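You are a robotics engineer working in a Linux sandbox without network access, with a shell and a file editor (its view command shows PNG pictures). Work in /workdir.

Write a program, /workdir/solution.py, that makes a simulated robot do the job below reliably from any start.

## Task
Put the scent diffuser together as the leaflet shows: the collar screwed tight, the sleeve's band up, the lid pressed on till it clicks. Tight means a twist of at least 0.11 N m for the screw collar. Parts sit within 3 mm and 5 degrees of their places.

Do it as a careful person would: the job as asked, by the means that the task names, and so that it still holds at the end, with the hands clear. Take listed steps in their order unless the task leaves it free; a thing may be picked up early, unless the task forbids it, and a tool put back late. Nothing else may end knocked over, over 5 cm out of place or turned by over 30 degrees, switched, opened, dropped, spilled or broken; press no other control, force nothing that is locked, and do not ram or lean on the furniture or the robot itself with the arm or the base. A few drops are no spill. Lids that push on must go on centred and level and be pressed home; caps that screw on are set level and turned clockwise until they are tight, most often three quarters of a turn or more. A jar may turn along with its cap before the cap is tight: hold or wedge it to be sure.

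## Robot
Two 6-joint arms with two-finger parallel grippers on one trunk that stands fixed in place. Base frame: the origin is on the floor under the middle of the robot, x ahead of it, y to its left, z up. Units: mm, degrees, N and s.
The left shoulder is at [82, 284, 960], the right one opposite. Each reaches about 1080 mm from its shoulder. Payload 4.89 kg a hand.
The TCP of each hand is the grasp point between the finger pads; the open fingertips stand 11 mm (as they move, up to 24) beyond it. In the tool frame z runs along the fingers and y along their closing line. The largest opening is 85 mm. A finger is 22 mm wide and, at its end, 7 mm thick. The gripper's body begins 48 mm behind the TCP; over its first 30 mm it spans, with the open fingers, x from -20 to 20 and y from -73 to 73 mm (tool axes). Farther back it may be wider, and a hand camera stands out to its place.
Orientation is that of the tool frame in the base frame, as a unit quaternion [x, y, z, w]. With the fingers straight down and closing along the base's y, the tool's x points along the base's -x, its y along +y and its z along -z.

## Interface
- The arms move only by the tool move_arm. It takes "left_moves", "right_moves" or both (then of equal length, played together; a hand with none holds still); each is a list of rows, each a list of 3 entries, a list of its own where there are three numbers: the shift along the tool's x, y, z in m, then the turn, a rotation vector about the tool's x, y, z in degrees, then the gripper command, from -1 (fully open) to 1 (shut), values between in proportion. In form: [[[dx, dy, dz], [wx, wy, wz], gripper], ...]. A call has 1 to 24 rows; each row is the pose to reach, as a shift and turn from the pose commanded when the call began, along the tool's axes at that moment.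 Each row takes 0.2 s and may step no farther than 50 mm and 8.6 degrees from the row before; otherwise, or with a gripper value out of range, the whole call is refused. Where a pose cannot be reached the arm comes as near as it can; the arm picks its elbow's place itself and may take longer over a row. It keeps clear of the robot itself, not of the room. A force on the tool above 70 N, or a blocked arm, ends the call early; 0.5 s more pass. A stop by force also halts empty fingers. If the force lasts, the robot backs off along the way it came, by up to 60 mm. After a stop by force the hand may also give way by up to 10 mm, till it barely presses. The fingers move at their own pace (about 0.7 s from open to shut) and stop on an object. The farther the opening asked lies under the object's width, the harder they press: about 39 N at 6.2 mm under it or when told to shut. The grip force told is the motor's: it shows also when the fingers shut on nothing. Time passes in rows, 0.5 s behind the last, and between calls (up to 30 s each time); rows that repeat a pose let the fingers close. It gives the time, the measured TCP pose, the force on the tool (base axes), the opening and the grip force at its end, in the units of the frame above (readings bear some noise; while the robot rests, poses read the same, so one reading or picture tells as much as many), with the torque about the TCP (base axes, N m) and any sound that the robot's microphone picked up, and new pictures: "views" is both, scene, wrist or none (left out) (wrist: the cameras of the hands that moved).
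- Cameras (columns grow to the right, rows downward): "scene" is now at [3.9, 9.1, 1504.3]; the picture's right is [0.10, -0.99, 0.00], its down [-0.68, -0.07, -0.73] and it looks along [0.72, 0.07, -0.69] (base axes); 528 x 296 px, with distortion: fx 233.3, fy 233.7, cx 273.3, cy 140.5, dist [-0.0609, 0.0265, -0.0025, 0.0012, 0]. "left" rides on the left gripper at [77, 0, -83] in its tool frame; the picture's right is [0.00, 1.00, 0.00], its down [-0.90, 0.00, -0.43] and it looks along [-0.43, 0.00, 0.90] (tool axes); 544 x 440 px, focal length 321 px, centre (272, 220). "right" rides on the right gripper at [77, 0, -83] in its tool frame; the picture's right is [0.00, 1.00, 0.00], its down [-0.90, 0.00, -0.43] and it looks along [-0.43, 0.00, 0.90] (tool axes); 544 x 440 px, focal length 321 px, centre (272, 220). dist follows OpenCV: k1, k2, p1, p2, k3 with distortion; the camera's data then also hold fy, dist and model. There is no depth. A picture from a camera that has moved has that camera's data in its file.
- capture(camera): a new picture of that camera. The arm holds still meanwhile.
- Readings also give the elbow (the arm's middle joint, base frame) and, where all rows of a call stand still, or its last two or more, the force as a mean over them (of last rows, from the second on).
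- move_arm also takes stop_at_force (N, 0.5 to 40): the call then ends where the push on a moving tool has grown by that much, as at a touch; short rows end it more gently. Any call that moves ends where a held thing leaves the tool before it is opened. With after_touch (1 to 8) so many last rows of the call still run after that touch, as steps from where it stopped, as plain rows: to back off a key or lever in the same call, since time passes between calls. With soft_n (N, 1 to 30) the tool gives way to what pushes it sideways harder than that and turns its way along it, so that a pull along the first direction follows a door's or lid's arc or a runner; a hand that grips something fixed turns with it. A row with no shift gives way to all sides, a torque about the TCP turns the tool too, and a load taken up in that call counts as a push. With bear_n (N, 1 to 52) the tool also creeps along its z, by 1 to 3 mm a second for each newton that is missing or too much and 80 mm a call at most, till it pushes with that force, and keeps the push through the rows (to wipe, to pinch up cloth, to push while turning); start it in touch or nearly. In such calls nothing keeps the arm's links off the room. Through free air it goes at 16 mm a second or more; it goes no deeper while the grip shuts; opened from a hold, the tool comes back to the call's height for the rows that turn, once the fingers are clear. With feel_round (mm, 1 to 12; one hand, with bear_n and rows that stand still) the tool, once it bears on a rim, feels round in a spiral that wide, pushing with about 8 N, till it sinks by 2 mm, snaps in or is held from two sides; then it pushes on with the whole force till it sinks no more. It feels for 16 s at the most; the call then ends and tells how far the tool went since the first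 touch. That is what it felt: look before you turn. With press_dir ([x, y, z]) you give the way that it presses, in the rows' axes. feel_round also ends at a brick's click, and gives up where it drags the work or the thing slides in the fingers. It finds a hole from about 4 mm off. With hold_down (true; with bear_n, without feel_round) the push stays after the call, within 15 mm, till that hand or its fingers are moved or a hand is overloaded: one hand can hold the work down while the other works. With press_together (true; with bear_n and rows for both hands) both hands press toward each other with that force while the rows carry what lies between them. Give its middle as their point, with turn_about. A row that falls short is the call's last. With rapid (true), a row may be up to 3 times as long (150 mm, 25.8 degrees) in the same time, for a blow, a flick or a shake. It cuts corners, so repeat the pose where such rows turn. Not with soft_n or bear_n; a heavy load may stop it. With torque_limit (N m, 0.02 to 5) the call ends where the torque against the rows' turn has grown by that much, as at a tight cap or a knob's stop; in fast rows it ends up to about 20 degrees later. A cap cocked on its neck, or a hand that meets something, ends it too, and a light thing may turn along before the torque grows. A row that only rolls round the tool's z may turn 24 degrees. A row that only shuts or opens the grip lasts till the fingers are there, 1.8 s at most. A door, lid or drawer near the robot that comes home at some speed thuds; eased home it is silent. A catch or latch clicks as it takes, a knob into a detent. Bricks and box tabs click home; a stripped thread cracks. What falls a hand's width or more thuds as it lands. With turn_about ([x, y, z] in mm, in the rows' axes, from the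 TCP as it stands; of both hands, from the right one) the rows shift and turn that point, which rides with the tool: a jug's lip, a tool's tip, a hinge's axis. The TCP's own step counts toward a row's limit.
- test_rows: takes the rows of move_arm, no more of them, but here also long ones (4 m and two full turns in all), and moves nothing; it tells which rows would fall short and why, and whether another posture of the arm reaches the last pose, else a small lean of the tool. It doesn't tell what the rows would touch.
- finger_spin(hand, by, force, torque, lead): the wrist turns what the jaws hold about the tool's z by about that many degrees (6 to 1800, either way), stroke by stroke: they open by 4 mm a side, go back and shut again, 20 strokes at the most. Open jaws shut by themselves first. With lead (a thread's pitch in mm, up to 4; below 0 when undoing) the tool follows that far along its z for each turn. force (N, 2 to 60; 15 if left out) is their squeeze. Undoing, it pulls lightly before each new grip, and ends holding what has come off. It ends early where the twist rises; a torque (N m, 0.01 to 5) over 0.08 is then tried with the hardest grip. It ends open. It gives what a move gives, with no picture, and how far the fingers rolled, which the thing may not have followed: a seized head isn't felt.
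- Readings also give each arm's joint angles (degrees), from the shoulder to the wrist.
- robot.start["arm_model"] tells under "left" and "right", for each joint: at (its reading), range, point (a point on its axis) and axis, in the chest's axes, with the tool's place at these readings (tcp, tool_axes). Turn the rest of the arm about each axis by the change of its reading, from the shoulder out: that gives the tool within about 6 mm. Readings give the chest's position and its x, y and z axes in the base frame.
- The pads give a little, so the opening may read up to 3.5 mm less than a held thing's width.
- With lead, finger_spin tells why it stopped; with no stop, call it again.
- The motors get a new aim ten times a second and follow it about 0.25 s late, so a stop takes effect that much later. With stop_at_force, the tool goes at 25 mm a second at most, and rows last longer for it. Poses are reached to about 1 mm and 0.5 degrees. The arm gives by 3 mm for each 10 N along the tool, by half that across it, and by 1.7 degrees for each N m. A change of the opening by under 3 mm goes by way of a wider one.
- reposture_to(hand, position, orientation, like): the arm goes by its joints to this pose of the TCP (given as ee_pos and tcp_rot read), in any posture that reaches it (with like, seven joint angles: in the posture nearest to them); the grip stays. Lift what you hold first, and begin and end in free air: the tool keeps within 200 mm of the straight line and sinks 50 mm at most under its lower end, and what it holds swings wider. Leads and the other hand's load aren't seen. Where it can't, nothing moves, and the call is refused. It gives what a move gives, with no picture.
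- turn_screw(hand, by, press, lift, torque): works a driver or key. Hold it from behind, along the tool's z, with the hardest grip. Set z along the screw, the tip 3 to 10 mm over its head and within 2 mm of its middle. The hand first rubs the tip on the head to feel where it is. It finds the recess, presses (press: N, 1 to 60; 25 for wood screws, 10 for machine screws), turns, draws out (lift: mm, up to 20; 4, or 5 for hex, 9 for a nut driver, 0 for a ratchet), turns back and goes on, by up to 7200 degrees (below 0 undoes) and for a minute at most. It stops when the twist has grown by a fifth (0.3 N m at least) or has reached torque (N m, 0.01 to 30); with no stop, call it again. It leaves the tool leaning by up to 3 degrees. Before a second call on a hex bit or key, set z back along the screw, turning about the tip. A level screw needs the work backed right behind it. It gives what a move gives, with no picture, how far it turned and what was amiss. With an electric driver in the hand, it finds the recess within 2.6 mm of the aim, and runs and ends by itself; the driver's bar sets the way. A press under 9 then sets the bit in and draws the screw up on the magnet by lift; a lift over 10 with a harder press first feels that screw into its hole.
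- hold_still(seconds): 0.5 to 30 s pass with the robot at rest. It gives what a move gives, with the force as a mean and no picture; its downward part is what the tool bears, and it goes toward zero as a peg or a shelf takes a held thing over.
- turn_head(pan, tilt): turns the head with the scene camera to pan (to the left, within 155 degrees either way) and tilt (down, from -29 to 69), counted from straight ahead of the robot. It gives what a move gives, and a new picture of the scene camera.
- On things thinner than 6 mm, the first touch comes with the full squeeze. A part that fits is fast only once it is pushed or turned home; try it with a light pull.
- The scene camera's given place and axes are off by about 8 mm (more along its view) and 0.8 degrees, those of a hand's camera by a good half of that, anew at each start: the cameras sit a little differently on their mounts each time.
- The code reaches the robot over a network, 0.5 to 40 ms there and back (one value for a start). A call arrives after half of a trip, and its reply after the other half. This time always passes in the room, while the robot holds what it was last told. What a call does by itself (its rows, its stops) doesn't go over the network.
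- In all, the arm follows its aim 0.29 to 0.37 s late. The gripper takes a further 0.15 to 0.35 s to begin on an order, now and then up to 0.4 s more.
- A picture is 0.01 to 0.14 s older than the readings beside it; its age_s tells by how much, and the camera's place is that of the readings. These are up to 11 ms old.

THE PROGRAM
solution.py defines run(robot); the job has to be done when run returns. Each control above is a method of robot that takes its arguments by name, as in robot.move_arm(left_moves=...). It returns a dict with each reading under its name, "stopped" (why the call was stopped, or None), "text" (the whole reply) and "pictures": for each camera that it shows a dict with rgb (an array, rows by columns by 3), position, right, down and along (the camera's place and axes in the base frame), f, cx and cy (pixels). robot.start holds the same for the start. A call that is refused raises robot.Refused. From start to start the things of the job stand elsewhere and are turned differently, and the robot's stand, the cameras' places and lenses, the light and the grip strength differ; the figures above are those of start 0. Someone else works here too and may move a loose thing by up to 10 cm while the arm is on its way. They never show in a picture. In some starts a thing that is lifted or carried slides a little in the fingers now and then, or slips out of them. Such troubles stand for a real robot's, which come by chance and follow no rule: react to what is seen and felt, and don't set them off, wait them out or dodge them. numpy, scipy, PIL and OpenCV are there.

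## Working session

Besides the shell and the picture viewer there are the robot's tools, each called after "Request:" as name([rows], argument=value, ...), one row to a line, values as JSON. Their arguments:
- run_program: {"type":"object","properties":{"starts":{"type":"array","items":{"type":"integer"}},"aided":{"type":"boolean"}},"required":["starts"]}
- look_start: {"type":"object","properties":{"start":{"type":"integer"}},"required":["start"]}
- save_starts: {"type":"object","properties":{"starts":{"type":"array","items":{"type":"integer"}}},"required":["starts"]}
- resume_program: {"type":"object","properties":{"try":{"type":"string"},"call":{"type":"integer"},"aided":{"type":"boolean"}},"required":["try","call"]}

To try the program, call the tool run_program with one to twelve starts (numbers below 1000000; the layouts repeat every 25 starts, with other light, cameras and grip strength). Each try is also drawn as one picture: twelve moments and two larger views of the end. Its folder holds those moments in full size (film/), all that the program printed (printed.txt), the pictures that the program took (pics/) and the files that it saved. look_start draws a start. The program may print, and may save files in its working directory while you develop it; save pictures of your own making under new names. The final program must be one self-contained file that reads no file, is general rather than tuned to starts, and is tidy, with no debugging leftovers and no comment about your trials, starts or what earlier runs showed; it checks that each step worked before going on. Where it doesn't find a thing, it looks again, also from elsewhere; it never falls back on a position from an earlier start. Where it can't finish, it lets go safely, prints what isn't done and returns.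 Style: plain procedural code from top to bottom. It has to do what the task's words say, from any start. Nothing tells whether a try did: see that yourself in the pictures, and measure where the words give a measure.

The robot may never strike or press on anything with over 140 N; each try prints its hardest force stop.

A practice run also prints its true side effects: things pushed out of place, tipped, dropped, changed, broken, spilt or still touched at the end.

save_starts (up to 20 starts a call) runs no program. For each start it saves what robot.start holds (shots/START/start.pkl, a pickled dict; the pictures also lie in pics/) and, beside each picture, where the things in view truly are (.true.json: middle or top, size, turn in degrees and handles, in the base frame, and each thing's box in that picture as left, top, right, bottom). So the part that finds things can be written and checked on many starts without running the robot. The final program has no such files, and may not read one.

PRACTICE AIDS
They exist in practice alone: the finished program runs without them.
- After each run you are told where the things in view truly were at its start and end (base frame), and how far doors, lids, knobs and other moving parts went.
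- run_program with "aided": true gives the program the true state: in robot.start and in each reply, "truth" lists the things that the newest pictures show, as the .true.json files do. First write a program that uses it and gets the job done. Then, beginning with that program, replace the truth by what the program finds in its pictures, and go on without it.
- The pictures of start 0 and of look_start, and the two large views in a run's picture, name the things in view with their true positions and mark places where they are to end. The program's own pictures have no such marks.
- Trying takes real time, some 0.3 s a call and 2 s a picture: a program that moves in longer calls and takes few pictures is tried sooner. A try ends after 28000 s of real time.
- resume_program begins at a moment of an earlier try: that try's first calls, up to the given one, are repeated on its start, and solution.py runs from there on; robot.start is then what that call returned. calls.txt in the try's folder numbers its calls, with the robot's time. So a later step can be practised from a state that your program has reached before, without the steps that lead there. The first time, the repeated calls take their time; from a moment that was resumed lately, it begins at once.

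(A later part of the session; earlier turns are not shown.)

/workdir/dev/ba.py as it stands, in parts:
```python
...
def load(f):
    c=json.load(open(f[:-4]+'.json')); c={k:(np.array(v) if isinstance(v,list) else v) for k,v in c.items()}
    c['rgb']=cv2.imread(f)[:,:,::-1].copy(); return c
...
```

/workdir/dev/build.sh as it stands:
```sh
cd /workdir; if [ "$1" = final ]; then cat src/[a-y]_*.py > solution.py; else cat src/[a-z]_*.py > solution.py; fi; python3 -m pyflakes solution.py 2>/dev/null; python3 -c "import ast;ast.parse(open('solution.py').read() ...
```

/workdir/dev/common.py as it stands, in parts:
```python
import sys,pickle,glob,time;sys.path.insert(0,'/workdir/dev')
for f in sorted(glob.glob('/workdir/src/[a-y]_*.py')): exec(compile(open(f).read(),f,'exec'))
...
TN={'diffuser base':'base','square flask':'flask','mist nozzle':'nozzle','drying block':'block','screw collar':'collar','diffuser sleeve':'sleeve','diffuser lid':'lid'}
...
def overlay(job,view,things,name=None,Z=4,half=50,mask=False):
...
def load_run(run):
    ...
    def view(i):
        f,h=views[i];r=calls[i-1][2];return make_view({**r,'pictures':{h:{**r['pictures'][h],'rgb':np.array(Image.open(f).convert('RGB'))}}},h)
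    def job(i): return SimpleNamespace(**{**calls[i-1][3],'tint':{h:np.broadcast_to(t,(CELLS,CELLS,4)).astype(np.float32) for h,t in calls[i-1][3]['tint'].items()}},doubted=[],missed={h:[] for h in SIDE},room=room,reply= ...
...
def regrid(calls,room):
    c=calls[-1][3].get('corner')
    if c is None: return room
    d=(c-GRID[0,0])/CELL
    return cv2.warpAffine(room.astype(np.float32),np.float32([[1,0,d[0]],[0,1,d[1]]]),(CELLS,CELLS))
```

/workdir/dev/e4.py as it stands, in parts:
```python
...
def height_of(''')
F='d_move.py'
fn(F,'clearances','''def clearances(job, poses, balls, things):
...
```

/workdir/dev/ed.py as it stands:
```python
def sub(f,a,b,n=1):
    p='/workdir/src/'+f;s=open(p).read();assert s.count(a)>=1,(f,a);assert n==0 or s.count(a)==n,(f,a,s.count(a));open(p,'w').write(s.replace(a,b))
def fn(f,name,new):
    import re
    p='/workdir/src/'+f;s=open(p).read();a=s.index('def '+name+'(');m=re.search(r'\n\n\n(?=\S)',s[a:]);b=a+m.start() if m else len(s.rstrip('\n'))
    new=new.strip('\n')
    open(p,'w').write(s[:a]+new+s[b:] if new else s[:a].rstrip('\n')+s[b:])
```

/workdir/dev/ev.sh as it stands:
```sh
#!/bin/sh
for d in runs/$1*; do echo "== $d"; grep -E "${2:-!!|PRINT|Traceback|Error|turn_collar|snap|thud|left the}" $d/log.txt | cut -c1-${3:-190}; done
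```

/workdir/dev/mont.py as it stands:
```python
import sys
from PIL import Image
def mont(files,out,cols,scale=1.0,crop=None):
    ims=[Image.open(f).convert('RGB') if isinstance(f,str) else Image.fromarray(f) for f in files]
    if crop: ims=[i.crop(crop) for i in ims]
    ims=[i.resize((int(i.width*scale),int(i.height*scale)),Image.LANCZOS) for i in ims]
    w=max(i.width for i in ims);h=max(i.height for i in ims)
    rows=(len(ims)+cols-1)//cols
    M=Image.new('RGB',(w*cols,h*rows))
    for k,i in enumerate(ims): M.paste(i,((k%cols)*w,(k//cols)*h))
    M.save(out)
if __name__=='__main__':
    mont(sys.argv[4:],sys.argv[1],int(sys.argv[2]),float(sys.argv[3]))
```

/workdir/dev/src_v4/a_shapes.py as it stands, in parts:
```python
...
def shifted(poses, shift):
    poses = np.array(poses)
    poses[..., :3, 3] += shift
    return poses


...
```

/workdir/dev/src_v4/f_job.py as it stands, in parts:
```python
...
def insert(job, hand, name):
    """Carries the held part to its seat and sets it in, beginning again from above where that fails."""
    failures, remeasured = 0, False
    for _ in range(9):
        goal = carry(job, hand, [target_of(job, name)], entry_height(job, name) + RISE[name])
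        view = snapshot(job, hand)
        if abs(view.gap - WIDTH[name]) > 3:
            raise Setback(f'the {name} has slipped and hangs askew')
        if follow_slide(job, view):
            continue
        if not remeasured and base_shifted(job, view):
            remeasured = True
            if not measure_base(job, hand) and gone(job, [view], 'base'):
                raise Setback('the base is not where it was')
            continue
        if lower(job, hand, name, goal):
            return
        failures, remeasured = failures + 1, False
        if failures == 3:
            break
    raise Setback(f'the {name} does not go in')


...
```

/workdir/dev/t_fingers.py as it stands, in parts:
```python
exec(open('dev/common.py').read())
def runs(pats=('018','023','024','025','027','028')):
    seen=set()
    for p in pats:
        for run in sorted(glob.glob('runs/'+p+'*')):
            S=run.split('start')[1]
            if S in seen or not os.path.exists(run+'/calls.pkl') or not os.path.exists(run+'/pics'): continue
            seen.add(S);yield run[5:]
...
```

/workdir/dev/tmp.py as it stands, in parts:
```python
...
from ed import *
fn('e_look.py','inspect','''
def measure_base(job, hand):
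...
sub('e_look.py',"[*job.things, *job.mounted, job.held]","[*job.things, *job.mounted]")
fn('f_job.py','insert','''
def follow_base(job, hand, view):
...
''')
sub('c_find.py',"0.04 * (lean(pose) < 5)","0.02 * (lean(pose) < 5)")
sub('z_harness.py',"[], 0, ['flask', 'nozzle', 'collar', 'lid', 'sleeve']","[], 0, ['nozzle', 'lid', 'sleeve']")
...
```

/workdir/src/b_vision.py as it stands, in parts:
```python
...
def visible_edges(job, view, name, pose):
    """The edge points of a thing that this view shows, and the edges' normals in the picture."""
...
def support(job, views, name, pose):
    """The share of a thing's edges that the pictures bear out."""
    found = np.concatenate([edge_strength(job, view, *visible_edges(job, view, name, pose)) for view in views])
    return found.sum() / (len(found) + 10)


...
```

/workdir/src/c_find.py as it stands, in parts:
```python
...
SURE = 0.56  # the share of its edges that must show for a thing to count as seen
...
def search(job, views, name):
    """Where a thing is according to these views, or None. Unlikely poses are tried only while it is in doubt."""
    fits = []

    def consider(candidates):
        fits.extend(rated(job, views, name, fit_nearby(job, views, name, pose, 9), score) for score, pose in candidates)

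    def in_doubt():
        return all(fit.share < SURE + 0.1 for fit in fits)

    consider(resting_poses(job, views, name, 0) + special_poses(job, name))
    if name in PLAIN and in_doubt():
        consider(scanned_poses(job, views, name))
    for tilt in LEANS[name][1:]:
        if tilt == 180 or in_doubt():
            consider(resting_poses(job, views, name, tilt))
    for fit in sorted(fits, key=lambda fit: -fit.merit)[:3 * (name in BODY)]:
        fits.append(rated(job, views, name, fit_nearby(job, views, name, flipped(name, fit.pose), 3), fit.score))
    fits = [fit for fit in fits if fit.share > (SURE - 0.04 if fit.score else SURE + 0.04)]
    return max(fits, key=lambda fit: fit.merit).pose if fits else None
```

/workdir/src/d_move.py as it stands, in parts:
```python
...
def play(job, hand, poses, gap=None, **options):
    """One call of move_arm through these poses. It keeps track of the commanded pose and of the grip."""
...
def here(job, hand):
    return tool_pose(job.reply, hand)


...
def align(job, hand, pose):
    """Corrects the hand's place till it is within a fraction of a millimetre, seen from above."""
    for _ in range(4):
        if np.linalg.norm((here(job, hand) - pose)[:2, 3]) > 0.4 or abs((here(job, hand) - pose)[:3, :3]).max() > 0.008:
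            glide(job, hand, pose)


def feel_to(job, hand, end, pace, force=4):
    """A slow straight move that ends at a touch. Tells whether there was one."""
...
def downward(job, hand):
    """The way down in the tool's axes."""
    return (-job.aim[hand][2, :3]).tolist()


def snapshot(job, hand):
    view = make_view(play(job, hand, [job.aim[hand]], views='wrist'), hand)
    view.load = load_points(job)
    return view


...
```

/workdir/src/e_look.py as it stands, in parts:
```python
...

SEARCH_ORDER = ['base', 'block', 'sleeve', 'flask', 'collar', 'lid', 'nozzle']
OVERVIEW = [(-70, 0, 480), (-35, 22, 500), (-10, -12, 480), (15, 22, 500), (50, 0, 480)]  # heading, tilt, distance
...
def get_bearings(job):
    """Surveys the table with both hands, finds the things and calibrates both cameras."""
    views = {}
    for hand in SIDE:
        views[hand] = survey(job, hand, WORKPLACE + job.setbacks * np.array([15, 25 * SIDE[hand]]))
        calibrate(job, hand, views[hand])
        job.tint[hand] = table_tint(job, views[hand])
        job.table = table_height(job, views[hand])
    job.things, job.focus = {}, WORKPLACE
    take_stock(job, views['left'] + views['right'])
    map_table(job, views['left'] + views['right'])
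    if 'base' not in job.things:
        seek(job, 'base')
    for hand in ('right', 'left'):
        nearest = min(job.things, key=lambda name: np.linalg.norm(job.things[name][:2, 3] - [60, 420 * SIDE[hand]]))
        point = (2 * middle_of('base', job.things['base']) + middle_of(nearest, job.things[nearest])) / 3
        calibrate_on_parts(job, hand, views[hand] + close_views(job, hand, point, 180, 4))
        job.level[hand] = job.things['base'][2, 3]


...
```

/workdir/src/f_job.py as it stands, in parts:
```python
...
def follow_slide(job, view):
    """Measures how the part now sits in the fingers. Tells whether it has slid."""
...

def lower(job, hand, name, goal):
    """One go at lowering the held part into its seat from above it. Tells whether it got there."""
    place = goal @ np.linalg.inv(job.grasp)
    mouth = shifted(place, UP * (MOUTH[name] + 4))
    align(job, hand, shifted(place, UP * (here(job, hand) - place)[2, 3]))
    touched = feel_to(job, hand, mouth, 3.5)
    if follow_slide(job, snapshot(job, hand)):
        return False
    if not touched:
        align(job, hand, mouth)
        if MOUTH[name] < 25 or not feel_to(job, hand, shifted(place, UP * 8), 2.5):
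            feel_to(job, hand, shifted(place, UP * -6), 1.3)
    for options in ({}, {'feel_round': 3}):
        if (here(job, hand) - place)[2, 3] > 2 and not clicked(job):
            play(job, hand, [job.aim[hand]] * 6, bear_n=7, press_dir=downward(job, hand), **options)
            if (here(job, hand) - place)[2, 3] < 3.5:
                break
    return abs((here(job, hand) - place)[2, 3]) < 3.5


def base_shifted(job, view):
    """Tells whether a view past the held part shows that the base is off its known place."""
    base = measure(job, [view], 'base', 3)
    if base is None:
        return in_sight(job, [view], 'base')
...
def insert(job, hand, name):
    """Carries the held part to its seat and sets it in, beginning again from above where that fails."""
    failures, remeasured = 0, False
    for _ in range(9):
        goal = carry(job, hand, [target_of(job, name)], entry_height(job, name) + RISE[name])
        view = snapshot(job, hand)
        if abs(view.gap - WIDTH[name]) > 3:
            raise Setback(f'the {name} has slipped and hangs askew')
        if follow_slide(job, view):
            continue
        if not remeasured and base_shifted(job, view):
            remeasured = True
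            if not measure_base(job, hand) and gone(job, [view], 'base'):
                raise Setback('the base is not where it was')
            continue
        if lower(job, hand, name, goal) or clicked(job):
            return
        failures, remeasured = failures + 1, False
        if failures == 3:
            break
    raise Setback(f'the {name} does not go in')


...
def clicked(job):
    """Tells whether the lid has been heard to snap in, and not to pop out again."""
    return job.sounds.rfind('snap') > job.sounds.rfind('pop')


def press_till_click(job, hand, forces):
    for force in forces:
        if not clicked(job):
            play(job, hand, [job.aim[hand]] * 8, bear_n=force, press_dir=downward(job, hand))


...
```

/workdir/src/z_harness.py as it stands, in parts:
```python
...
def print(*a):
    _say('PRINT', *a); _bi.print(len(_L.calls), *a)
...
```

```bash
cd /workdir && sh dev/build.sh && sh dev/ev.sh 029 '!!|PRINT|Traceback|Error|turn_collar|snap|examine|stopover|drag|follow_slide \w+ True|gone' 170 | grep -v "^$" | cut -c1-170
```

```text
1692 solution.py
== runs/029_start84
117   270 PRINT Setback: the collar is no longer between the fingers
225   505 turn_collar True 0.2 grip 43.9 
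292   638    call left [791.4, 70.6, 887.7] F [0.8, 0.3, 10.3] T [0.06, -0.03, 0.01] gap 55.2 snap  {'bear_n': 12}
300   656 PRINT The diffuser is put together.
== runs/029_start85
 60   158 PRINT Setback: the flask is no longer between the fingers
157   378 PRINT Setback: the flask was not found
253   604 PRINT Setback: the flask was not found
257   616 PRINT Not done: set the flask in, set the nozzle in, set the collar on, screw the collar tight, set the sleeve on, set the lid on, press the lid home
== runs/029_start86
 50   134 gone nozzle [-0.4  0.7  0.7] lean 0.0/0 2 
 50   134 PRINT Setback: the nozzle is not where it was
219   484 turn_collar True 0.2 grip 37.3 
281   598    call right [759.5, -47.3, 887.6] F [0.6, -0.9, 10.1] T [0.11, 0.07, 0.02] gap 55.2 snap  {'bear_n': 12}
290   616 PRINT The diffuser is put together.
== runs/029_start87
166   413 turn_collar False 0.2 grip 22.4 
175   429 turn_collar True 0.18000000000000002 grip 21.5 
236   557    call right [766.2, -96.7, 887.5] F [-2.3, -1.2, 11.7] T [0.01, 0.04, 0.02] gap 55.1 snap  {'bear_n': 12}
245   576 PRINT The diffuser is put together.
== runs/029_start88
 63   160 !! TRUTH flask slid [-0.1 -0.6  2.8] to [678.0, -47.0, 805.0] tilt 0 -> 1 down [-0. -0.  1.]
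176   419 turn_collar True 0.2 grip 30.9 
229   525    call right [678.7, -46.6, 887.3] F [-1.9, -2.4, 12.3] T [0.03, 0.06, 0.01] gap 55.9 snap  {'bear_n': 12}
237   542 PRINT The diffuser is put together.
== runs/029_start89
 75   175 !! TRUTH flask slid [-0.2 -0.7  4.1] to [839.0, -49.0, 804.0] tilt 0 -> 0 down [-0.01 -0.    1.  ]
 76   176 follow_slide flask True [-0.5 -0.1  0.3] lean 0.1/0 yaw 0.3 0.84 
 88   193 !! TRUTH flask slid [ 0.7 -0.2  4.6] to [839.0, -50.0, 783.0] tilt 0 -> 0 down [-0. -0.  1.]
 94   207 follow_slide flask True [-0.5  0.3  0.3] lean 0.2/0 yaw 0.4 0.84 
151   311 !! TRUTH collar slid [ 65.3  52.8 120.2] to [676.0, 6.0, 754.0] tilt 2 -> 90 down [0. 0. 1.]
151   311 PRINT Setback: the collar is no longer between the fingers
174   363 examine collar [0.1 0.  0.4] lean 91.2/90 (5s)
270   581 turn_collar True 0.2 grip 43.8 
332   696    call right [837.2, -50.2, 887.4] F [-2.4, 1.0, 16.1] T [-0.07, 0.02, -0.03] gap 55.1 snap  {'bear_n': 17}
340   714 PRINT The diffuser is put together.
== runs/029_start90
209   460 turn_collar True 0.2 grip 36.0 
278   602    call left [731.7, -48.4, 887.2] F [-2.1, 1.5, 9.9] T [-0.06, 0.14, -0.03] gap 55.2 snap  {'bear_n': 12}
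286   620 PRINT The diffuser is put together.
== runs/029_start91
 69   187 !! TRUTH base moved [-4. -2.  0.] to [810.0, -167.0, 759.0] tilt 0 -> 0 down 
121   280 PRINT Setback: the collar is no longer between the fingers
230   507 turn_collar True 0.2 grip 42.9 
250   545 PRINT Setback: the sleeve is no longer between the fingers
315   671 !! TRUTH lid slid [-47.4  42.2 149.5] to [729.0, 7.0, 754.0] tilt 1 -> 0 down [0. 0. 1.]
315   671 PRINT Setback: the lid is no longer between the fingers
345   732 !! TRUTH lid slid [ 17.6  74.9 149.9] to [741.0, -21.0, 754.0] tilt 0 -> 0 down [-0.   -0.01  1.  ]
345   732 PRINT Setback: the lid is no longer between the fingers
392   814    call right [809.3, -167.3, 887.1] F [-2.6, -1.4, 11.3] T [0.0, 0.05, 0.02] gap 55.1 snap  {'bear_n': 12}
400   831 PRINT The diffuser is put together.
== runs/029_start92
 85   205 !! TRUTH base moved [-4. -1.  0.] to [751.0, -66.0, 759.0] tilt 0 -> 0 down 
175   374 !! TRUTH nozzle moved [-2.  2.  0.] to [750.0, -65.0, 808.0] tilt 0 -> 1 down 
226   485 turn_collar True 0.2 grip 21.5 
286   599 PRINT Setback: the lid is no longer between the fingers
329   702    call left [752.2, -65.6, 887.5] F [-3.2, -0.4, 10.6] T [-0.2, 0.13, -0.03] gap 54.7 snap  {'bear_n': 12}
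338   721 PRINT The diffuser is put together.
== runs/029_start93
197   458 turn_collar True 0.2 grip 22.4 
252   573 PRINT Setback: the lid is no longer between the fingers
291   654    call left [850.0, -1.3, 887.3] F [-0.3, 0.2, 10.3] T [-0.01, 0.0, -0.01] gap 54.7 snap  {'bear_n': 12}
300   674 PRINT The diffuser is put together.
== runs/029_start94
129   283 !! TRUTH collar slid [ -8.9  27.6 126.6] to [668.0, 21.0, 747.0] tilt 0 -> 0 down [-0.    0.01  1.  ]
129   283 PRINT Setback: the collar is no longer between the fingers
234   520 turn_collar True 0.2 grip 26.1 
311   665    call right [721.0, -56.6, 887.4] F [-1.7, -2.8, 12.5] T [0.07, 0.15, 0.04] gap 54.5 snap  {'bear_n': 12}
320   684 PRINT The diffuser is put together.
== runs/029_start95
 73   185 !! TRUTH base moved [ 0. -4.  0.] to [911.0, -136.0, 759.0] tilt 0 -> 0 down 
183   432 turn_collar True 0.2 grip 25.9 
248   560    call right [909.0, -135.7, 887.9] F [-1.2, 1.2, 16.5] T [0.04, 0.06, -0.03] gap 54.8 snap  {'bear_n': 17}
257   579 PRINT The diffuser is put together.
```

```bash
cd /workdir && python3 - <<'E'
import re,glob,collections,numpy as np
S=collections.defaultdict(list)
for f in sorted(glob.glob('runs/029*/log.txt')):
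    for l in open(f):
        m=re.search(r'(measure|follow_slide|pick_up) (\w+) (?:False |True )?\[(.*?)\].* ([\d.]+) ?(\(\d+s\))?$',l.strip())
        if m: S[m[1],m[2]].append([*map(float,m[3].split()),float(m[4])])
        m=re.search(r'(insert) (\w+) off seat \[(.*?)\]',l)
        if m: S[m[1],m[2]].append([*map(float,m[3].split()),0])
        m=re.search(r'(check_seat) (\w+) off \[(.*?)\]',l)
        if m: S[m[1],m[2]].append([*map(float,m[3].split()),0])
for k,v in sorted(S.items()):
    v=np.array(v);xy=np.hypot(v[:,0],v[:,1]);print(k,len(v),'xy mean %.1f max %.1f  z %.1f..%.1f  last %.2f..%.2f'%(xy.mean(),xy.max(),v[:,2].min(),v[:,2].max(),v[:,3].min(),v[:,3].max()))
E
grep -c "feel_round" runs/029*/log.txt; grep -h "END cpu" runs/029*/log.txt | tr '\n' ' '
```

```text
('check_seat', 'collar') 23 xy mean 0.6 max 1.2  z -1.1..0.7  last 0.00..0.00
('check_seat', 'flask') 11 xy mean 0.7 max 1.2  z -0.5..1.2  last 0.00..0.00
('check_seat', 'lid') 11 xy mean 0.6 max 1.2  z -0.7..0.3  last 0.00..0.00
('check_seat', 'nozzle') 11 xy mean 0.9 max 1.5  z 0.4..1.2  last 0.00..0.00
('check_seat', 'sleeve') 11 xy mean 0.4 max 0.7  z -0.2..0.6  last 0.00..0.00
('follow_slide', 'collar') 22 xy mean 0.4 max 1.0  z -0.9..0.5  last 0.60..0.79
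('follow_slide', 'flask') 27 xy mean 0.4 max 0.8  z -1.4..1.5  last 0.69..0.85
('follow_slide', 'lid') 22 xy mean 0.5 max 0.9  z -0.7..1.1  last 0.53..0.70
('follow_slide', 'nozzle') 22 xy mean 0.4 max 0.9  z -0.5..1.2  last 0.62..0.81
('follow_slide', 'sleeve') 23 xy mean 0.5 max 1.1  z -0.6..2.6  last 0.54..0.85
('insert', 'collar') 11 xy mean 0.7 max 1.3  z -0.3..1.0  last 0.00..0.00
('insert', 'flask') 11 xy mean 1.4 max 4.0  z -0.6..2.1  last 0.00..0.00
('insert', 'lid') 11 xy mean 0.5 max 1.0  z 0.3..1.8  last 0.00..0.00
('insert', 'nozzle') 11 xy mean 0.8 max 1.2  z 0.5..1.4  last 0.00..0.00
('insert', 'sleeve') 11 xy mean 0.5 max 1.4  z 0.1..3.1  last 0.00..0.00
('measure', 'base') 155 xy mean 0.6 max 1.7  z -1.2..-0.1  last 0.63..0.87
('measure', 'collar') 30 xy mean 0.5 max 0.8  z 0.0..1.6  last 0.67..0.90
('measure', 'flask') 25 xy mean 0.5 max 0.7  z -1.3..0.2  last 0.73..0.89
('measure', 'lid') 30 xy mean 0.5 max 1.1  z -0.2..1.2  last 0.63..0.81
('measure', 'nozzle') 22 xy mean 0.4 max 0.7  z -0.4..0.8  last 0.69..0.85
('measure', 'sleeve') 24 xy mean 0.4 max 0.8  z 0.1..0.7  last 0.73..0.88
('pick_up', 'collar') 15 xy mean 0.4 max 0.9  z -0.9..1.2  last 27.40..28.40
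('pick_up', 'flask') 12 xy mean 0.5 max 0.8  z -1.2..0.1  last 31.90..32.20
('pick_up', 'lid') 15 xy mean 0.5 max 0.9  z -1.1..0.2  last 54.50..55.90
('pick_up', 'nozzle') 11 xy mean 0.3 max 0.7  z -0.4..0.8  last 11.40..12.20
('pick_up', 'sleeve') 12 xy mean 0.4 max 0.7  z -0.8..0.7  last 55.30..56.30
runs/029_start84/log.txt:0
runs/029_start85/log.txt:0
runs/029_start86/log.txt:0
runs/029_start87/log.txt:1
runs/029_start88/log.txt:0
runs/029_start89/log.txt:1
runs/029_start90/log.txt:0
runs/029_start91/log.txt:1
runs/029_start92/log.txt:2
runs/029_start93/log.txt:0
runs/029_start94/log.txt:1
runs/029_start95/log.txt:1
300   656 END cpu 58 257   616 END cpu 106 290   616 END cpu 76 245   576 END cpu 44 237   542 END cpu 56 340   714 END cpu 71 286   620 END cpu 45 400   831 END cpu 61 338   721 END cpu 94 300   674 END cpu 47 320   684 END cpu 65 257   579 END cpu 43 
```

```bash
cd /workdir && for s in 91 92 95; do echo == $s; awk '/pick_up flask/{p=1} p{print} /check_seat flask/{exit}' runs/029_start$s/log.txt | cut -c1-175; done; for s in 87 89 94; do echo == $s; grep -B3 -A1 feel_round runs/029_start$s/log.txt | cut -c1-175; done; echo; grep -B4 "gone nozzle" runs/029_start86/log.txt | cut -c1-170
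```

```text
== 91
 56   150 pick_up flask [ 0.4 -0.3 -0.1] lean 0.3/0 yaw 0.2 gap 32.1 
 59   156 follow_slide flask False [-0.1 -0.4 -0.3] lean 0.1/0 yaw 0.5 0.80 
 59   156 measure base [-0.9  0.1 -0.8] lean 0.0/0 yaw 1.0 0.82 
 65   164 follow_slide flask False [ 0.  -0.1  0.1] lean 0.7/0 yaw 0.5 0.80 
 67   167    call right [812.9, -165.0, 822.5] F [0.7, -0.3, 0.1] T [0.0, -0.05, -0.02] gap 32.1  the force on the tool changed by 
 68   169    call right [813.0, -164.6, 813.7] F [0.8, -0.3, -1.1] T [-0.01, 0.0, 0.0] gap 32.1   {'bear_n': 7}
 69   187 !! TRUTH base moved [-4. -2.  0.] to [810.0, -167.0, 759.0] tilt 0 -> 0 down 
 69   187    call right [810.3, -168.0, 804.5] F [4.5, -0.8, 7.0] T [-0.04, -0.13, 0.17] gap 32.1   {'bear_n': 7, 'feel_round': 3}
 69   187 insert flask off seat [-2.81 -2.88  0.47] 
 76   199 measure base [-0.2 -0.5 -0.8] lean 0.0/0 yaw 1.6 0.79 
 76   199 check_seat flask off [ 0.71 -0.08  0.01] truth [ 0.5  0.4 -0.5] lean 0.7/0 yaw 0.8 
== 92
 71   166 pick_up flask [ 0.6  0.5 -0.6] lean 0.0/0 yaw -0.4 gap 32.1 
 74   172 follow_slide flask False [ 0.6  0.4 -0.6] lean 0.2/0 yaw -0.3 0.75 
 74   172 measure base [-0.1  0.2 -0.3] lean 0.0/0 yaw 0.8 0.76 
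 79   178 follow_slide flask False [ 0.4 -0.  -0.7] lean 0.2/0 yaw -0.3 0.73 
 83   183    call right [754.3, -64.1, 822.9] F [-0.4, -0.1, 0.1] T [0.06, 0.02, -0.02] gap 32.1  the force on the tool changed by 
 84   185    call right [754.1, -64.5, 820.0] F [2.2, 2.1, 0.4] T [0.13, -0.11, -0.06] gap 32.1   {'bear_n': 7}
 85   205 !! TRUTH base moved [-4. -1.  0.] to [751.0, -66.0, 759.0] tilt 0 -> 0 down 
 85   205    call right [751.1, -66.1, 804.9] F [5.8, 1.9, 6.1] T [-0.03, -0.16, 0.01] gap 32.1   {'bear_n': 7, 'feel_round': 3}
 85   205 insert flask off seat [-3.62 -1.51 -0.6 ] 
 92   218 measure base [-0.4 -0.  -0.3] lean 0.0/0 yaw -1.0 0.75 
 92   218 check_seat flask off [ 0.85 -0.75 -0.54] truth [ 0.5 -0.8 -0.6] lean 0.7/0 yaw -0.4 
== 95
 59   153 pick_up flask [-0.4  0.1 -0.3] lean 0.0/0 yaw -0.2 gap 31.9 
 63   162 follow_slide flask False [ 0.7 -0.2 -0.2] lean 0.1/0 yaw -0.3 0.81 
 63   162 measure base [-0.  -0.  -0.7] lean 0.0/0 yaw 1.4 0.83 
 66   166 follow_slide flask False [-0.4  0.4 -0.5] lean 0.2/0 yaw -0.4 0.81 
 71   173    call right [910.6, -132.6, 822.7] F [0.3, 1.3, 0.9] T [0.01, -0.04, -0.02] gap 31.9  the force on the tool changed by 
 72   175    call right [910.8, -132.6, 814.4] F [0.8, 0.4, -0.6] T [0.02, -0.06, 0.06] gap 31.9   {'bear_n': 7}
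 73   185 !! TRUTH base moved [ 0. -4.  0.] to [911.0, -136.0, 759.0] tilt 0 -> 0 down 
 73   185    call right [911.4, -135.9, 805.1] F [0.4, -0.7, 2.3] T [-0.19, -0.01, -0.02] gap 31.9  it sank and bears again, or is h {'bear_n': 7, 'feel_round': 3}
 73   185 insert flask off seat [ 0.34 -3.29  0.38] 
 79   196 measure base [-0.5  0.5 -0.7] lean 0.0/0 yaw 0.6 0.79 
 79   196 check_seat flask off [1.11 0.47 0.33] truth [ 0.6  0.  -0.1] lean 0.8/0 yaw 0.4 
== 87
202   493 follow_slide sleeve False [-0.  -0.2 -0.5] lean 0.2/0 0.80 
207   500    call right [764.7, -97.3, 847.9] F [2.3, 0.1, 0.0] T [0.02, 0.0, -0.01] gap 56.3  the force on the tool changed by 
208   501    call right [764.6, -97.5, 847.8] F [2.0, -1.3, 4.8] T [0.03, -0.02, -0.01] gap 56.3   {'bear_n': 7}
209   505    call right [764.7, -96.7, 841.6] F [0.0, -0.1, 0.1] T [0.02, -0.02, -0.01] gap 56.3  it sank and bears again, or is h {'bear_n': 7, 'feel_round': 3}
209   505 insert sleeve off seat [0.74 0.17 0.44] 
== 89
 88   193 !! TRUTH flask slid [ 0.7 -0.2  4.6] to [839.0, -50.0, 783.0] tilt 0 -> 0 down [-0. -0.  1.]
 88   193    call right [839.0, -49.8, 812.9] F [-0.4, 0.1, -0.3] T [-0.01, 0.0, 0.01] gap 32.0  the force on the tool changed by 
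 89   195    call right [839.0, -49.7, 812.8] F [-1.6, -0.8, 5.9] T [0.02, 0.04, 0.06] gap 32.0   {'bear_n': 7}
 90   202    call right [839.1, -52.5, 813.0] F [-0.1, -0.4, -0.2] T [-0.01, 0.05, -0.02] gap 32.0  it sank and bears again, or is h {'bear_n': 7, 'feel_round': 3}
 94   207 follow_slide flask True [-0.5  0.3  0.3] lean 0.2/0 yaw 0.4 0.84 
== 94
265   579 follow_slide sleeve False [-0.1 -0.1  2.2] lean 0.5/1 0.81 
267   582    call left [721.4, -58.0, 851.7] F [0.1, 0.2, -1.0] T [0.0, -0.01, -0.02] gap 56.0  the force on the tool changed by 
268   584    call left [721.2, -57.8, 851.6] F [-1.3, -1.9, 5.2] T [0.0, -0.01, 0.02] gap 56.0   {'bear_n': 7}
269   588    call left [721.6, -57.9, 845.6] F [0.0, -0.4, 0.3] T [0.01, -0.04, -0.01] gap 56.0  it sank and bears again, or is h {'bear_n': 7, 'feel_round': 3}
269   588 insert sleeve off seat [ 1.35 -0.37  3.07] 

 42   116 calibrate_on_parts left [ -4.52   1.53 -10.88  -0.01   0.37  -0.45] ba[ 0.   0.1 -0.6] sl[-0.4 -0.1  0.9] fl[ 0.6 -0.1 -0. ] co[-0.5 -0.2  0.5] li[-0.7 -0.1  0.
 42   116 plan_mounting flask ('left', 30, 28, 0) 
 46   126 measure base [ 0.   0.1 -0.6] lean 0.0/0 yaw 0.3 0.78 
 50   134 measure flask [ 0.7 -0.2 -0.4] lean 0.0/0 yaw 0.7 0.83 
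 50   134 gone nozzle [-0.4  0.7  0.7] lean 0.0/0 2 
```

```bash
cd /workdir && head -10 runs/029_start86/log.txt | cut -c1-150; grep -h "search .* None" runs/029*/log.txt | grep -v flask; grep -h "search block" runs/029*/log.txt | cut -c1-100; python3 - <<'E'
exec(open('dev/common.py').read())
R=load_run('029_start86');job=R.job(50);vs=[i for i in R.views if 46<i<=50];print(vs,list(job.things))
ims=[]
for i in vs:
    v=R.view(i);print(support(job,[v],'nozzle',job.things['nozzle']),len(visible_edges(job,v,'nozzle',job.things['nozzle'])[0]))
    ims.append(overlay(job,v,job.things,Z=1.4))
Image.fromarray(np.hstack(ims)).save('/tmp/a.png')
E
```

```text
 11    21 table_height 739.8499999999999 
 24    48 table_height 739.8499999999999 
 24    48 search base [-0.4  0.6 -0.4] lean 0.0/0 yaw 0.1 0.78 (5s)
 24    48 search block None False (14s)
 24    48 search sleeve [-0.3 -0.3  0.4] lean 0.0/0 0.90 (5s)
 24    48 search flask [ 0.5  0.2 -0.8] lean 0.0/0 yaw 0.8 0.80 (5s)
 24    48 search collar [-0.7  0.   0.1] lean 0.0/0 0.91 (2s)
 24    48 search lid [-0.8  0.6  0. ] lean 0.0/0 0.68 (4s)
 24    48 search nozzle [ 0.   0.6 -0.2] lean 0.0/0 0.59 (13s)
 33    94 calibrate_on_parts right [-1.59 -2.48 -2.8  -0.65  0.24  0.27] ba[ 0.  -0.1 -0.6] sl[-0.4 -0.3  1.4] fl[ 1.1  0.3 -0.2] co[-0.6 -0.1  0.5] l
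 24    48 search block None False (14s)
 25    50 search block [ 0.9 -0.5 -2.4] lean 0.0/0 yaw -0.5 0.64 (14s)
 25    52 search block [ 0.7 -0.3 -1.2] lean 0.0/0 yaw 0.4 0.69 (3s)
 24    48 search block None False (14s)
 64   157 search block [-0.4  0.2  0.8] lean 0.0/0 yaw 0.4 0.57 (6s)
 22    47 search block [ 0.6 -0.4 -1.2] lean 0.0/0 yaw -0.3 0.72 (3s)
 22    47 search block [-0.1  0.1 -1.4] lean 0.0/0 yaw 0.4 0.63 (15s)
 31    55 search block [ 0.2  0.1 -1.6] lean 0.0/0 yaw -0.4 0.62 (15s)
 25    50 search block [ 0.8  0.6 -1.2] lean 0.0/0 yaw -0.4 0.68 (3s)
 23    46 search block [ 0.5  0.  -0.7] lean 0.0/0 yaw -0.2 0.70 (3s)
 30    54 search block [-0.3 -0.1 -0.9] lean 0.0/0 yaw 0.6 0.58 (14s)
 24    51 search block [ 1.6 -0.4 -3.4] lean 0.0/0 yaw 0.1 0.69 (3s)
 25    51 search block [ 0.7  0.  -1.3] lean 0.0/0 yaw -0.3 0.73 (3s)
 24    49 search block [ 0.1 -0.1 -3. ] lean 0.0/0 yaw -0.1 0.68 (3s)
[48, 50] ['base', 'sleeve', 'flask', 'collar', 'lid', 'nozzle']
0.33853237742002995 71
0.4138392007107408 112
```

View /tmp/a.png

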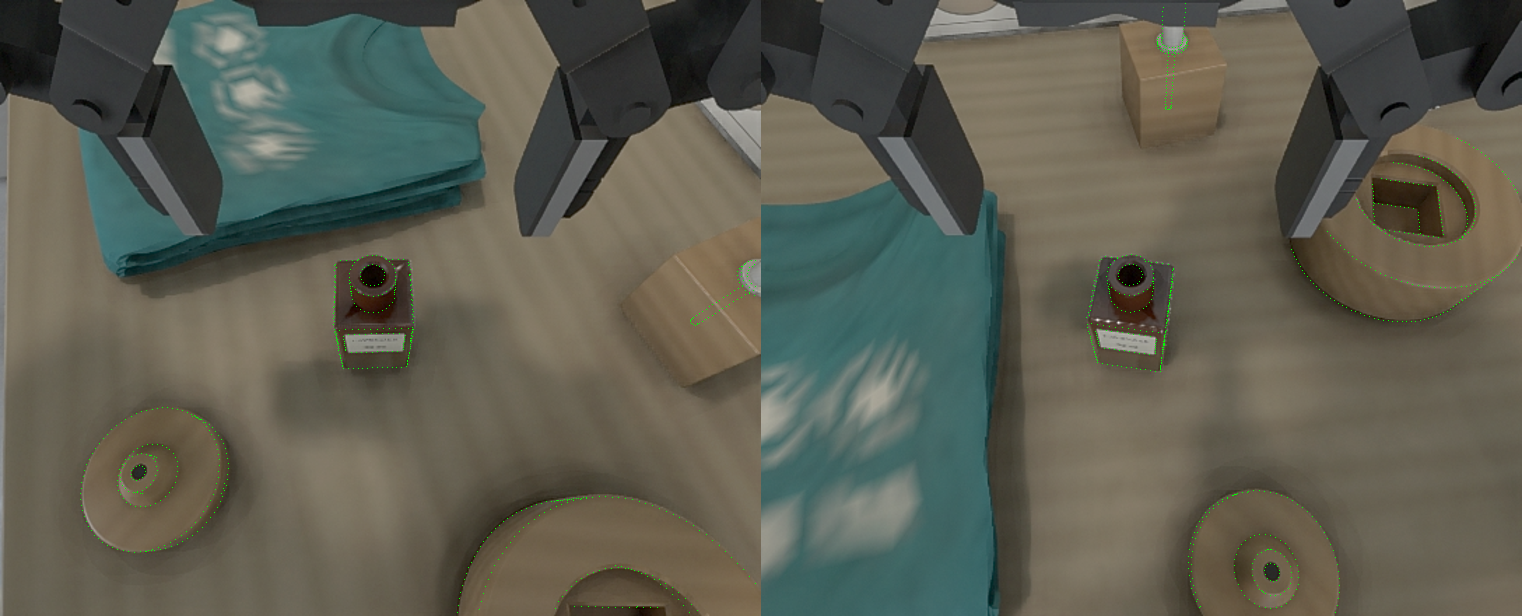

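```bash
cd /workdir && python3 - <<'E'
import sys;sys.path.insert(0,'/workdir/dev')
from ed import *
sub('e_look.py',"['base', 'block', 'sleeve', 'flask', 'collar', 'lid', 'nozzle']","['base', 'sleeve', 'lid', 'block', 'flask', 'collar', 'nozzle']")
sub('c_find.py',"    fits = [fit for fit in fits if fit.share > (SURE - 0.04 if fit.score else SURE + 0.04)]\n",
"    needed = SURE - (0.14 if name == 'block' else 0.04)  # the block's edges are faint against the table\n    fits = [fit for fit in fits if fit.share > (needed if fit.score else SURE + 0.04)]\n")
sub('d_move.py',"def snapshot(job, hand):",'''def bear_down(job, hand, force, **options):
    """Pushes down steadily for a moment. Gives how far the hand sank."""
    before = here(job, hand)[2, 3]
    play(job, hand, [job.aim[hand]] * 8, bear_n=force, press_dir=downward(job, hand), **options)
    return before - here(job, hand)[2, 3]


def snapshot(job, hand):''')
fn('f_job.py','lower','''
def lower(job, hand, name, goal):
    """One go at lowering the held part into its seat from above it. Tells whether it got there."""
    place = goal @ np.linalg.inv(job.grasp)
    mouth = shifted(place, UP * (MOUTH[name] + 4))

    def short():
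        return 0 if clicked(job) else (here(job, hand) - place)[2, 3]

    align(job, hand, shifted(place, UP * short()))
    touched = feel_to(job, hand, mouth, 3.5)
    if not clicked(job) and follow_slide(job, snapshot(job, hand)):
        return False
    if not touched:
        align(job, hand, mouth)
        if MOUTH[name] < 25 or not feel_to(job, hand, shifted(place, UP * 8), 2.5):
            feel_to(job, hand, shifted(place, UP * -6), 1.3)
    sinking = True
    while sinking and short() > 2:
        sinking = bear_down(job, hand, 7) > 1.5
    if short() > 3.5:
        bear_down(job, hand, 7, feel_round=3)
    return abs(short()) < 3.5
''')
sub('f_job.py',"        if lower(job, hand, name, goal) or clicked(job):\n","        if lower(job, hand, name, goal):\n")
sub('f_job.py',"            play(job, hand, [job.aim[hand]] * 8, bear_n=force, press_dir=downward(job, hand))\n","            bear_down(job, hand, force)\n")
E
sed -i "s/def runs(pats=('018','023','024','025','027','028'))/def runs(pats=('018','023','024','025','027','028','029'))/" dev/t_fingers.py
sh dev/build.sh; export OMP_NUM_THREADS=1; (timeout 570 python3 dev/t_search.py 0 029,028 > /tmp/s0.txt 2>&1 & timeout 570 python3 dev/t_search.py 1 029,028 > /tmp/s1.txt 2>&1; wait); cat /tmp/s0.txt /tmp/s1.txt
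```

```text
1704 solution.py
start84 738 28s area 2381 ba 2 0.78 sl 1 0.90 li 3 0.75 bl 3 0.65 fl 2 0.80 co 3 0.84 no 2 0.75
start86 740 29s area 2412 ba 1 0.78 sl 0 0.90 li 1 0.68 bl 2 0.52 fl 1 0.80 co 1 0.91 no 1 0.77
start88 740 28s area 2202 ba 1 0.74 sl 1 0.85 li 1 0.74 bl 1 0.63 fl 1 0.75 co 1 0.89 no 1 0.71
start90 740 19s area 2556 ba 1 0.79 sl 0 0.84 li 2 0.74 bl 2 0.68 fl 1 0.81 co 1 0.91 no 1 0.74
start92 738 28s area 2333 ba 2 0.78 sl 1 0.85 li 1 0.67 bl 1 0.59 fl 1 0.80 co 1 0.86 no 1 0.73
start94 740 32s area 2306 ba 0 0.85 sl 1 0.88 li 1 0.81 bl 1 0.74 fl 1 0.86 co 1 0.93 no 1 0.81
start72 738 19s area 2436 ba 2 0.80 sl 1 0.86 li 1 0.75 bl 2 0.76 fl 2 0.81 co 1 0.88 no 1 0.72
start74 740 19s area 2589 ba 1 0.81 sl 1 0.88 li 1 0.79 bl 2 0.71 fl 1 0.82 co 1 0.88 no 1 0.79
start76 740 35s area 1771 ba 2 0.81 sl 1 0.86 li 2 0.71 bl 2 0.68 fl 1 0.77 co 1 0.92 no 1 0.77
start78 740 30s area 2147 ba 1 0.80 sl 0 0.94 li 1 0.71 bl 1 0.60 fl 1 0.82 co 1 0.86 no 0 0.80
start80 738 21s area 2276 ba 2 0.80 sl 1 0.85 li 2 0.75 bl 2 0.70 fl 1 0.79 co 1 0.93 no 1 0.73
start82 740 22s area 2165 ba 2 0.81 sl 1 0.91 li 2 0.78 bl 2 0.71 fl 2 0.81 co 2 0.90 no 1 0.74
start85 740 20s area 2418 ba 1 0.81 sl 1 0.86 li 1 0.78 bl 1 0.70 fl 1 0.82 co 1 0.92 no 0 0.78
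start87 738 19s area 2548 ba 2 0.84 sl 1 0.88 li 1 0.81 bl 1 0.73 fl 1 0.83 co 2 0.91 no 1 0.82
start89 740 30s area 2515 ba 1 0.79 sl 1 0.85 li 2 0.72 bl 2 0.63 fl 1 0.82 co 1 0.89 no 1 0.79
start91 738 19s area 2433 ba 2 0.86 sl 1 0.90 li 1 0.81 bl 1 0.71 fl 1 0.84 co 1 0.93 no 1 0.83
start93 738 19s area 2215 ba 2 0.76 sl 2 0.86 li 3 0.69 bl 4 0.70 fl 2 0.80 co 3 0.77 no 2 0.68
start95 736 18s area 2119 ba 4 0.81 sl 3 0.88 li 3 0.79 bl 3 0.69 fl 3 0.84 co 3 0.87 no 2 0.82
start73 738 19s area 2744 ba 2 0.82 sl 1 0.84 li 1 0.79 bl 2 0.73 fl 2 0.83 co 1 0.90 no 1 0.76
start75 738 20s area 2201 ba 2 0.80 sl 1 0.87 li 1 0.77 bl 1 0.79 fl 1 0.83 co 1 0.89 no 1 0.73
start77 740 20s area 2154 ba 1 0.83 sl 1 0.88 li 2 0.80 bl 2 0.73 fl 1 0.83 co 1 0.92 no 1 0.78
start79 738 20s area 2615 ba 2 0.81 sl 2 0.85 li 2 0.76 bl 3 0.72 fl 2 0.81 co 2 0.90 no 2 0.78
start81 740 19s area 1987 ba 0 0.83 sl 1 0.87 li 1 0.81 bl 2 0.72 fl 1 0.83 co 1 0.91 no 0 0.73
start83 740 20s area 2354 ba 1 0.80 sl 1 0.87 li 1 0.78 bl 2 0.69 fl 1 0.81 co 1 0.92 no 1 0.79
```

```bash
cd /workdir && python3 - <<'E'
import sys;sys.path.insert(0,'/workdir/dev')
from ed import *
sub('e_look.py',"        job.level[hand] = job.things['base'][2, 3]\n","        job.table = job.level[hand] = job.things['base'][2, 3]\n")
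E
awk 'length>120{print FILENAME": "FNR": "length}' src/[a-y]*.py; sh dev/build.sh final; python3 - <<'E'
import ast,re,collections
s=open('/workdir/solution.py').read();t=ast.parse(s)
names=collections.Counter(n.id for n in ast.walk(t) if isinstance(n,ast.Name) and isinstance(n.ctx,ast.Load))
for n in t.body:
    if isinstance(n,ast.FunctionDef):
        if not names[n.name]: print('unused fn',n.name)
        loads={x.id for x in ast.walk(n) if isinstance(x,ast.Name) and isinstance(x.ctx,ast.Load)}
        for a in n.args.args:
            if a.arg not in loads: print('unused arg',n.name,a.arg)
        for x in ast.walk(n):
            if isinstance(x,ast.Name) and isinstance(x.ctx,ast.Store) and x.id not in loads and x.id!='_': print('unused var',n.name,x.id)
    if isinstance(n,ast.Assign):
        for x in ast.walk(n.targets[0]):
            if isinstance(x,ast.Name) and not names[x.id]: print('unused const',x.id)
print(collections.Counter(re.findall(r'job\.(\w+)',s)))
E
sh dev/build.sh
```

```text
1593 solution.py
unused fn run
Counter({'things': 56, 'held': 22, 'table': 17, 'aim': 17, 'active': 11, 'grasp': 10, 'focus': 10, 'mounted': 8, 'mount': 8, 'reply': 7, 'measured_by': 7, 'doubted': 5, 'sounds': 4, 'room': 3, 'gap': 3, 'setbacks': 3, 'missed': 3, 'mount_weight': 2, 'tint': 2, 'robot': 2, 'vain_searches': 2, 'level': 2})
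1704 solution.py
```

```bash
cd /workdir && cat > /tmp/e.py <<'E'
exec(open('dev/common.py').read())
seen={}
for d in sorted(glob.glob('runs/02[389]*'))[::-1]:
    S=int(d.split('start')[1])
    if S%25 in seen: continue
    calls,room=pickle.load(open(d+'/calls.pkl','rb'));room=regrid(calls,room);T={}
    for c in calls[:60]:
        for t in c[2].get('truth') or []:
            if t['name'] in TN: T.setdefault(TN[t['name']],t['centre'])
    pts=np.argwhere(room>0)[:,::-1].astype(np.int32)
    n,lab=cv2.connectedComponents((room>0).astype(np.uint8));big=lab==1+np.bincount(lab.ravel())[1:].argmax()
    hull=cv2.convexHull(np.argwhere(big)[:,::-1].astype(np.int32))
    seen[S%25]={n:round(CELL*cv2.pointPolygonTest(hull,tuple(((np.array(p[:2])-GRID[0,0])/CELL).tolist()),True)) for n,p in T.items()}
for n in ORDER+['base']: print(n,sorted(v.get(n,-1) for v in seen.values()))
E
python3 /tmp/e.py
```

```text
flask [49, 50, 50, 53, 55, 61, 61, 81, 87, 103, 110, 115, 116, 122, 126, 133, 138, 144, 168, 178, 182, 189, 199, 202, 238]
nozzle [161, 169, 171, 175, 177, 183, 229, 233, 235, 241, 245, 248, 251, 256, 263, 264, 266, 268, 272, 274, 277, 282, 282, 287, 306]
collar [42, 45, 50, 51, 51, 53, 53, 57, 58, 62, 64, 67, 75, 78, 92, 93, 107, 120, 124, 128, 140, 159, 176, 186, 192]
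sleeve [47, 48, 57, 58, 59, 66, 67, 67, 78, 83, 84, 84, 91, 98, 103, 118, 119, 126, 127, 137, 142, 149, 157, 157, 179]
lid [44, 47, 48, 50, 52, 57, 59, 61, 66, 71, 71, 74, 77, 79, 85, 94, 97, 120, 121, 145, 146, 149, 162, 199, 268]
base [76, 102, 111, 134, 136, 141, 149, 154, 157, 157, 158, 167, 168, 168, 172, 175, 177, 184, 187, 190, 190, 192, 193, 200, 216]
```

```bash
cd /workdir && sed -i "s/^_DROPS, _SEED, _LAY = .*/_DROPS, _SEED, _LAY = ['flask', 'collar'], 2, []/" src/z_harness.py && sh dev/build.sh
```

```text
1704 solution.py
```

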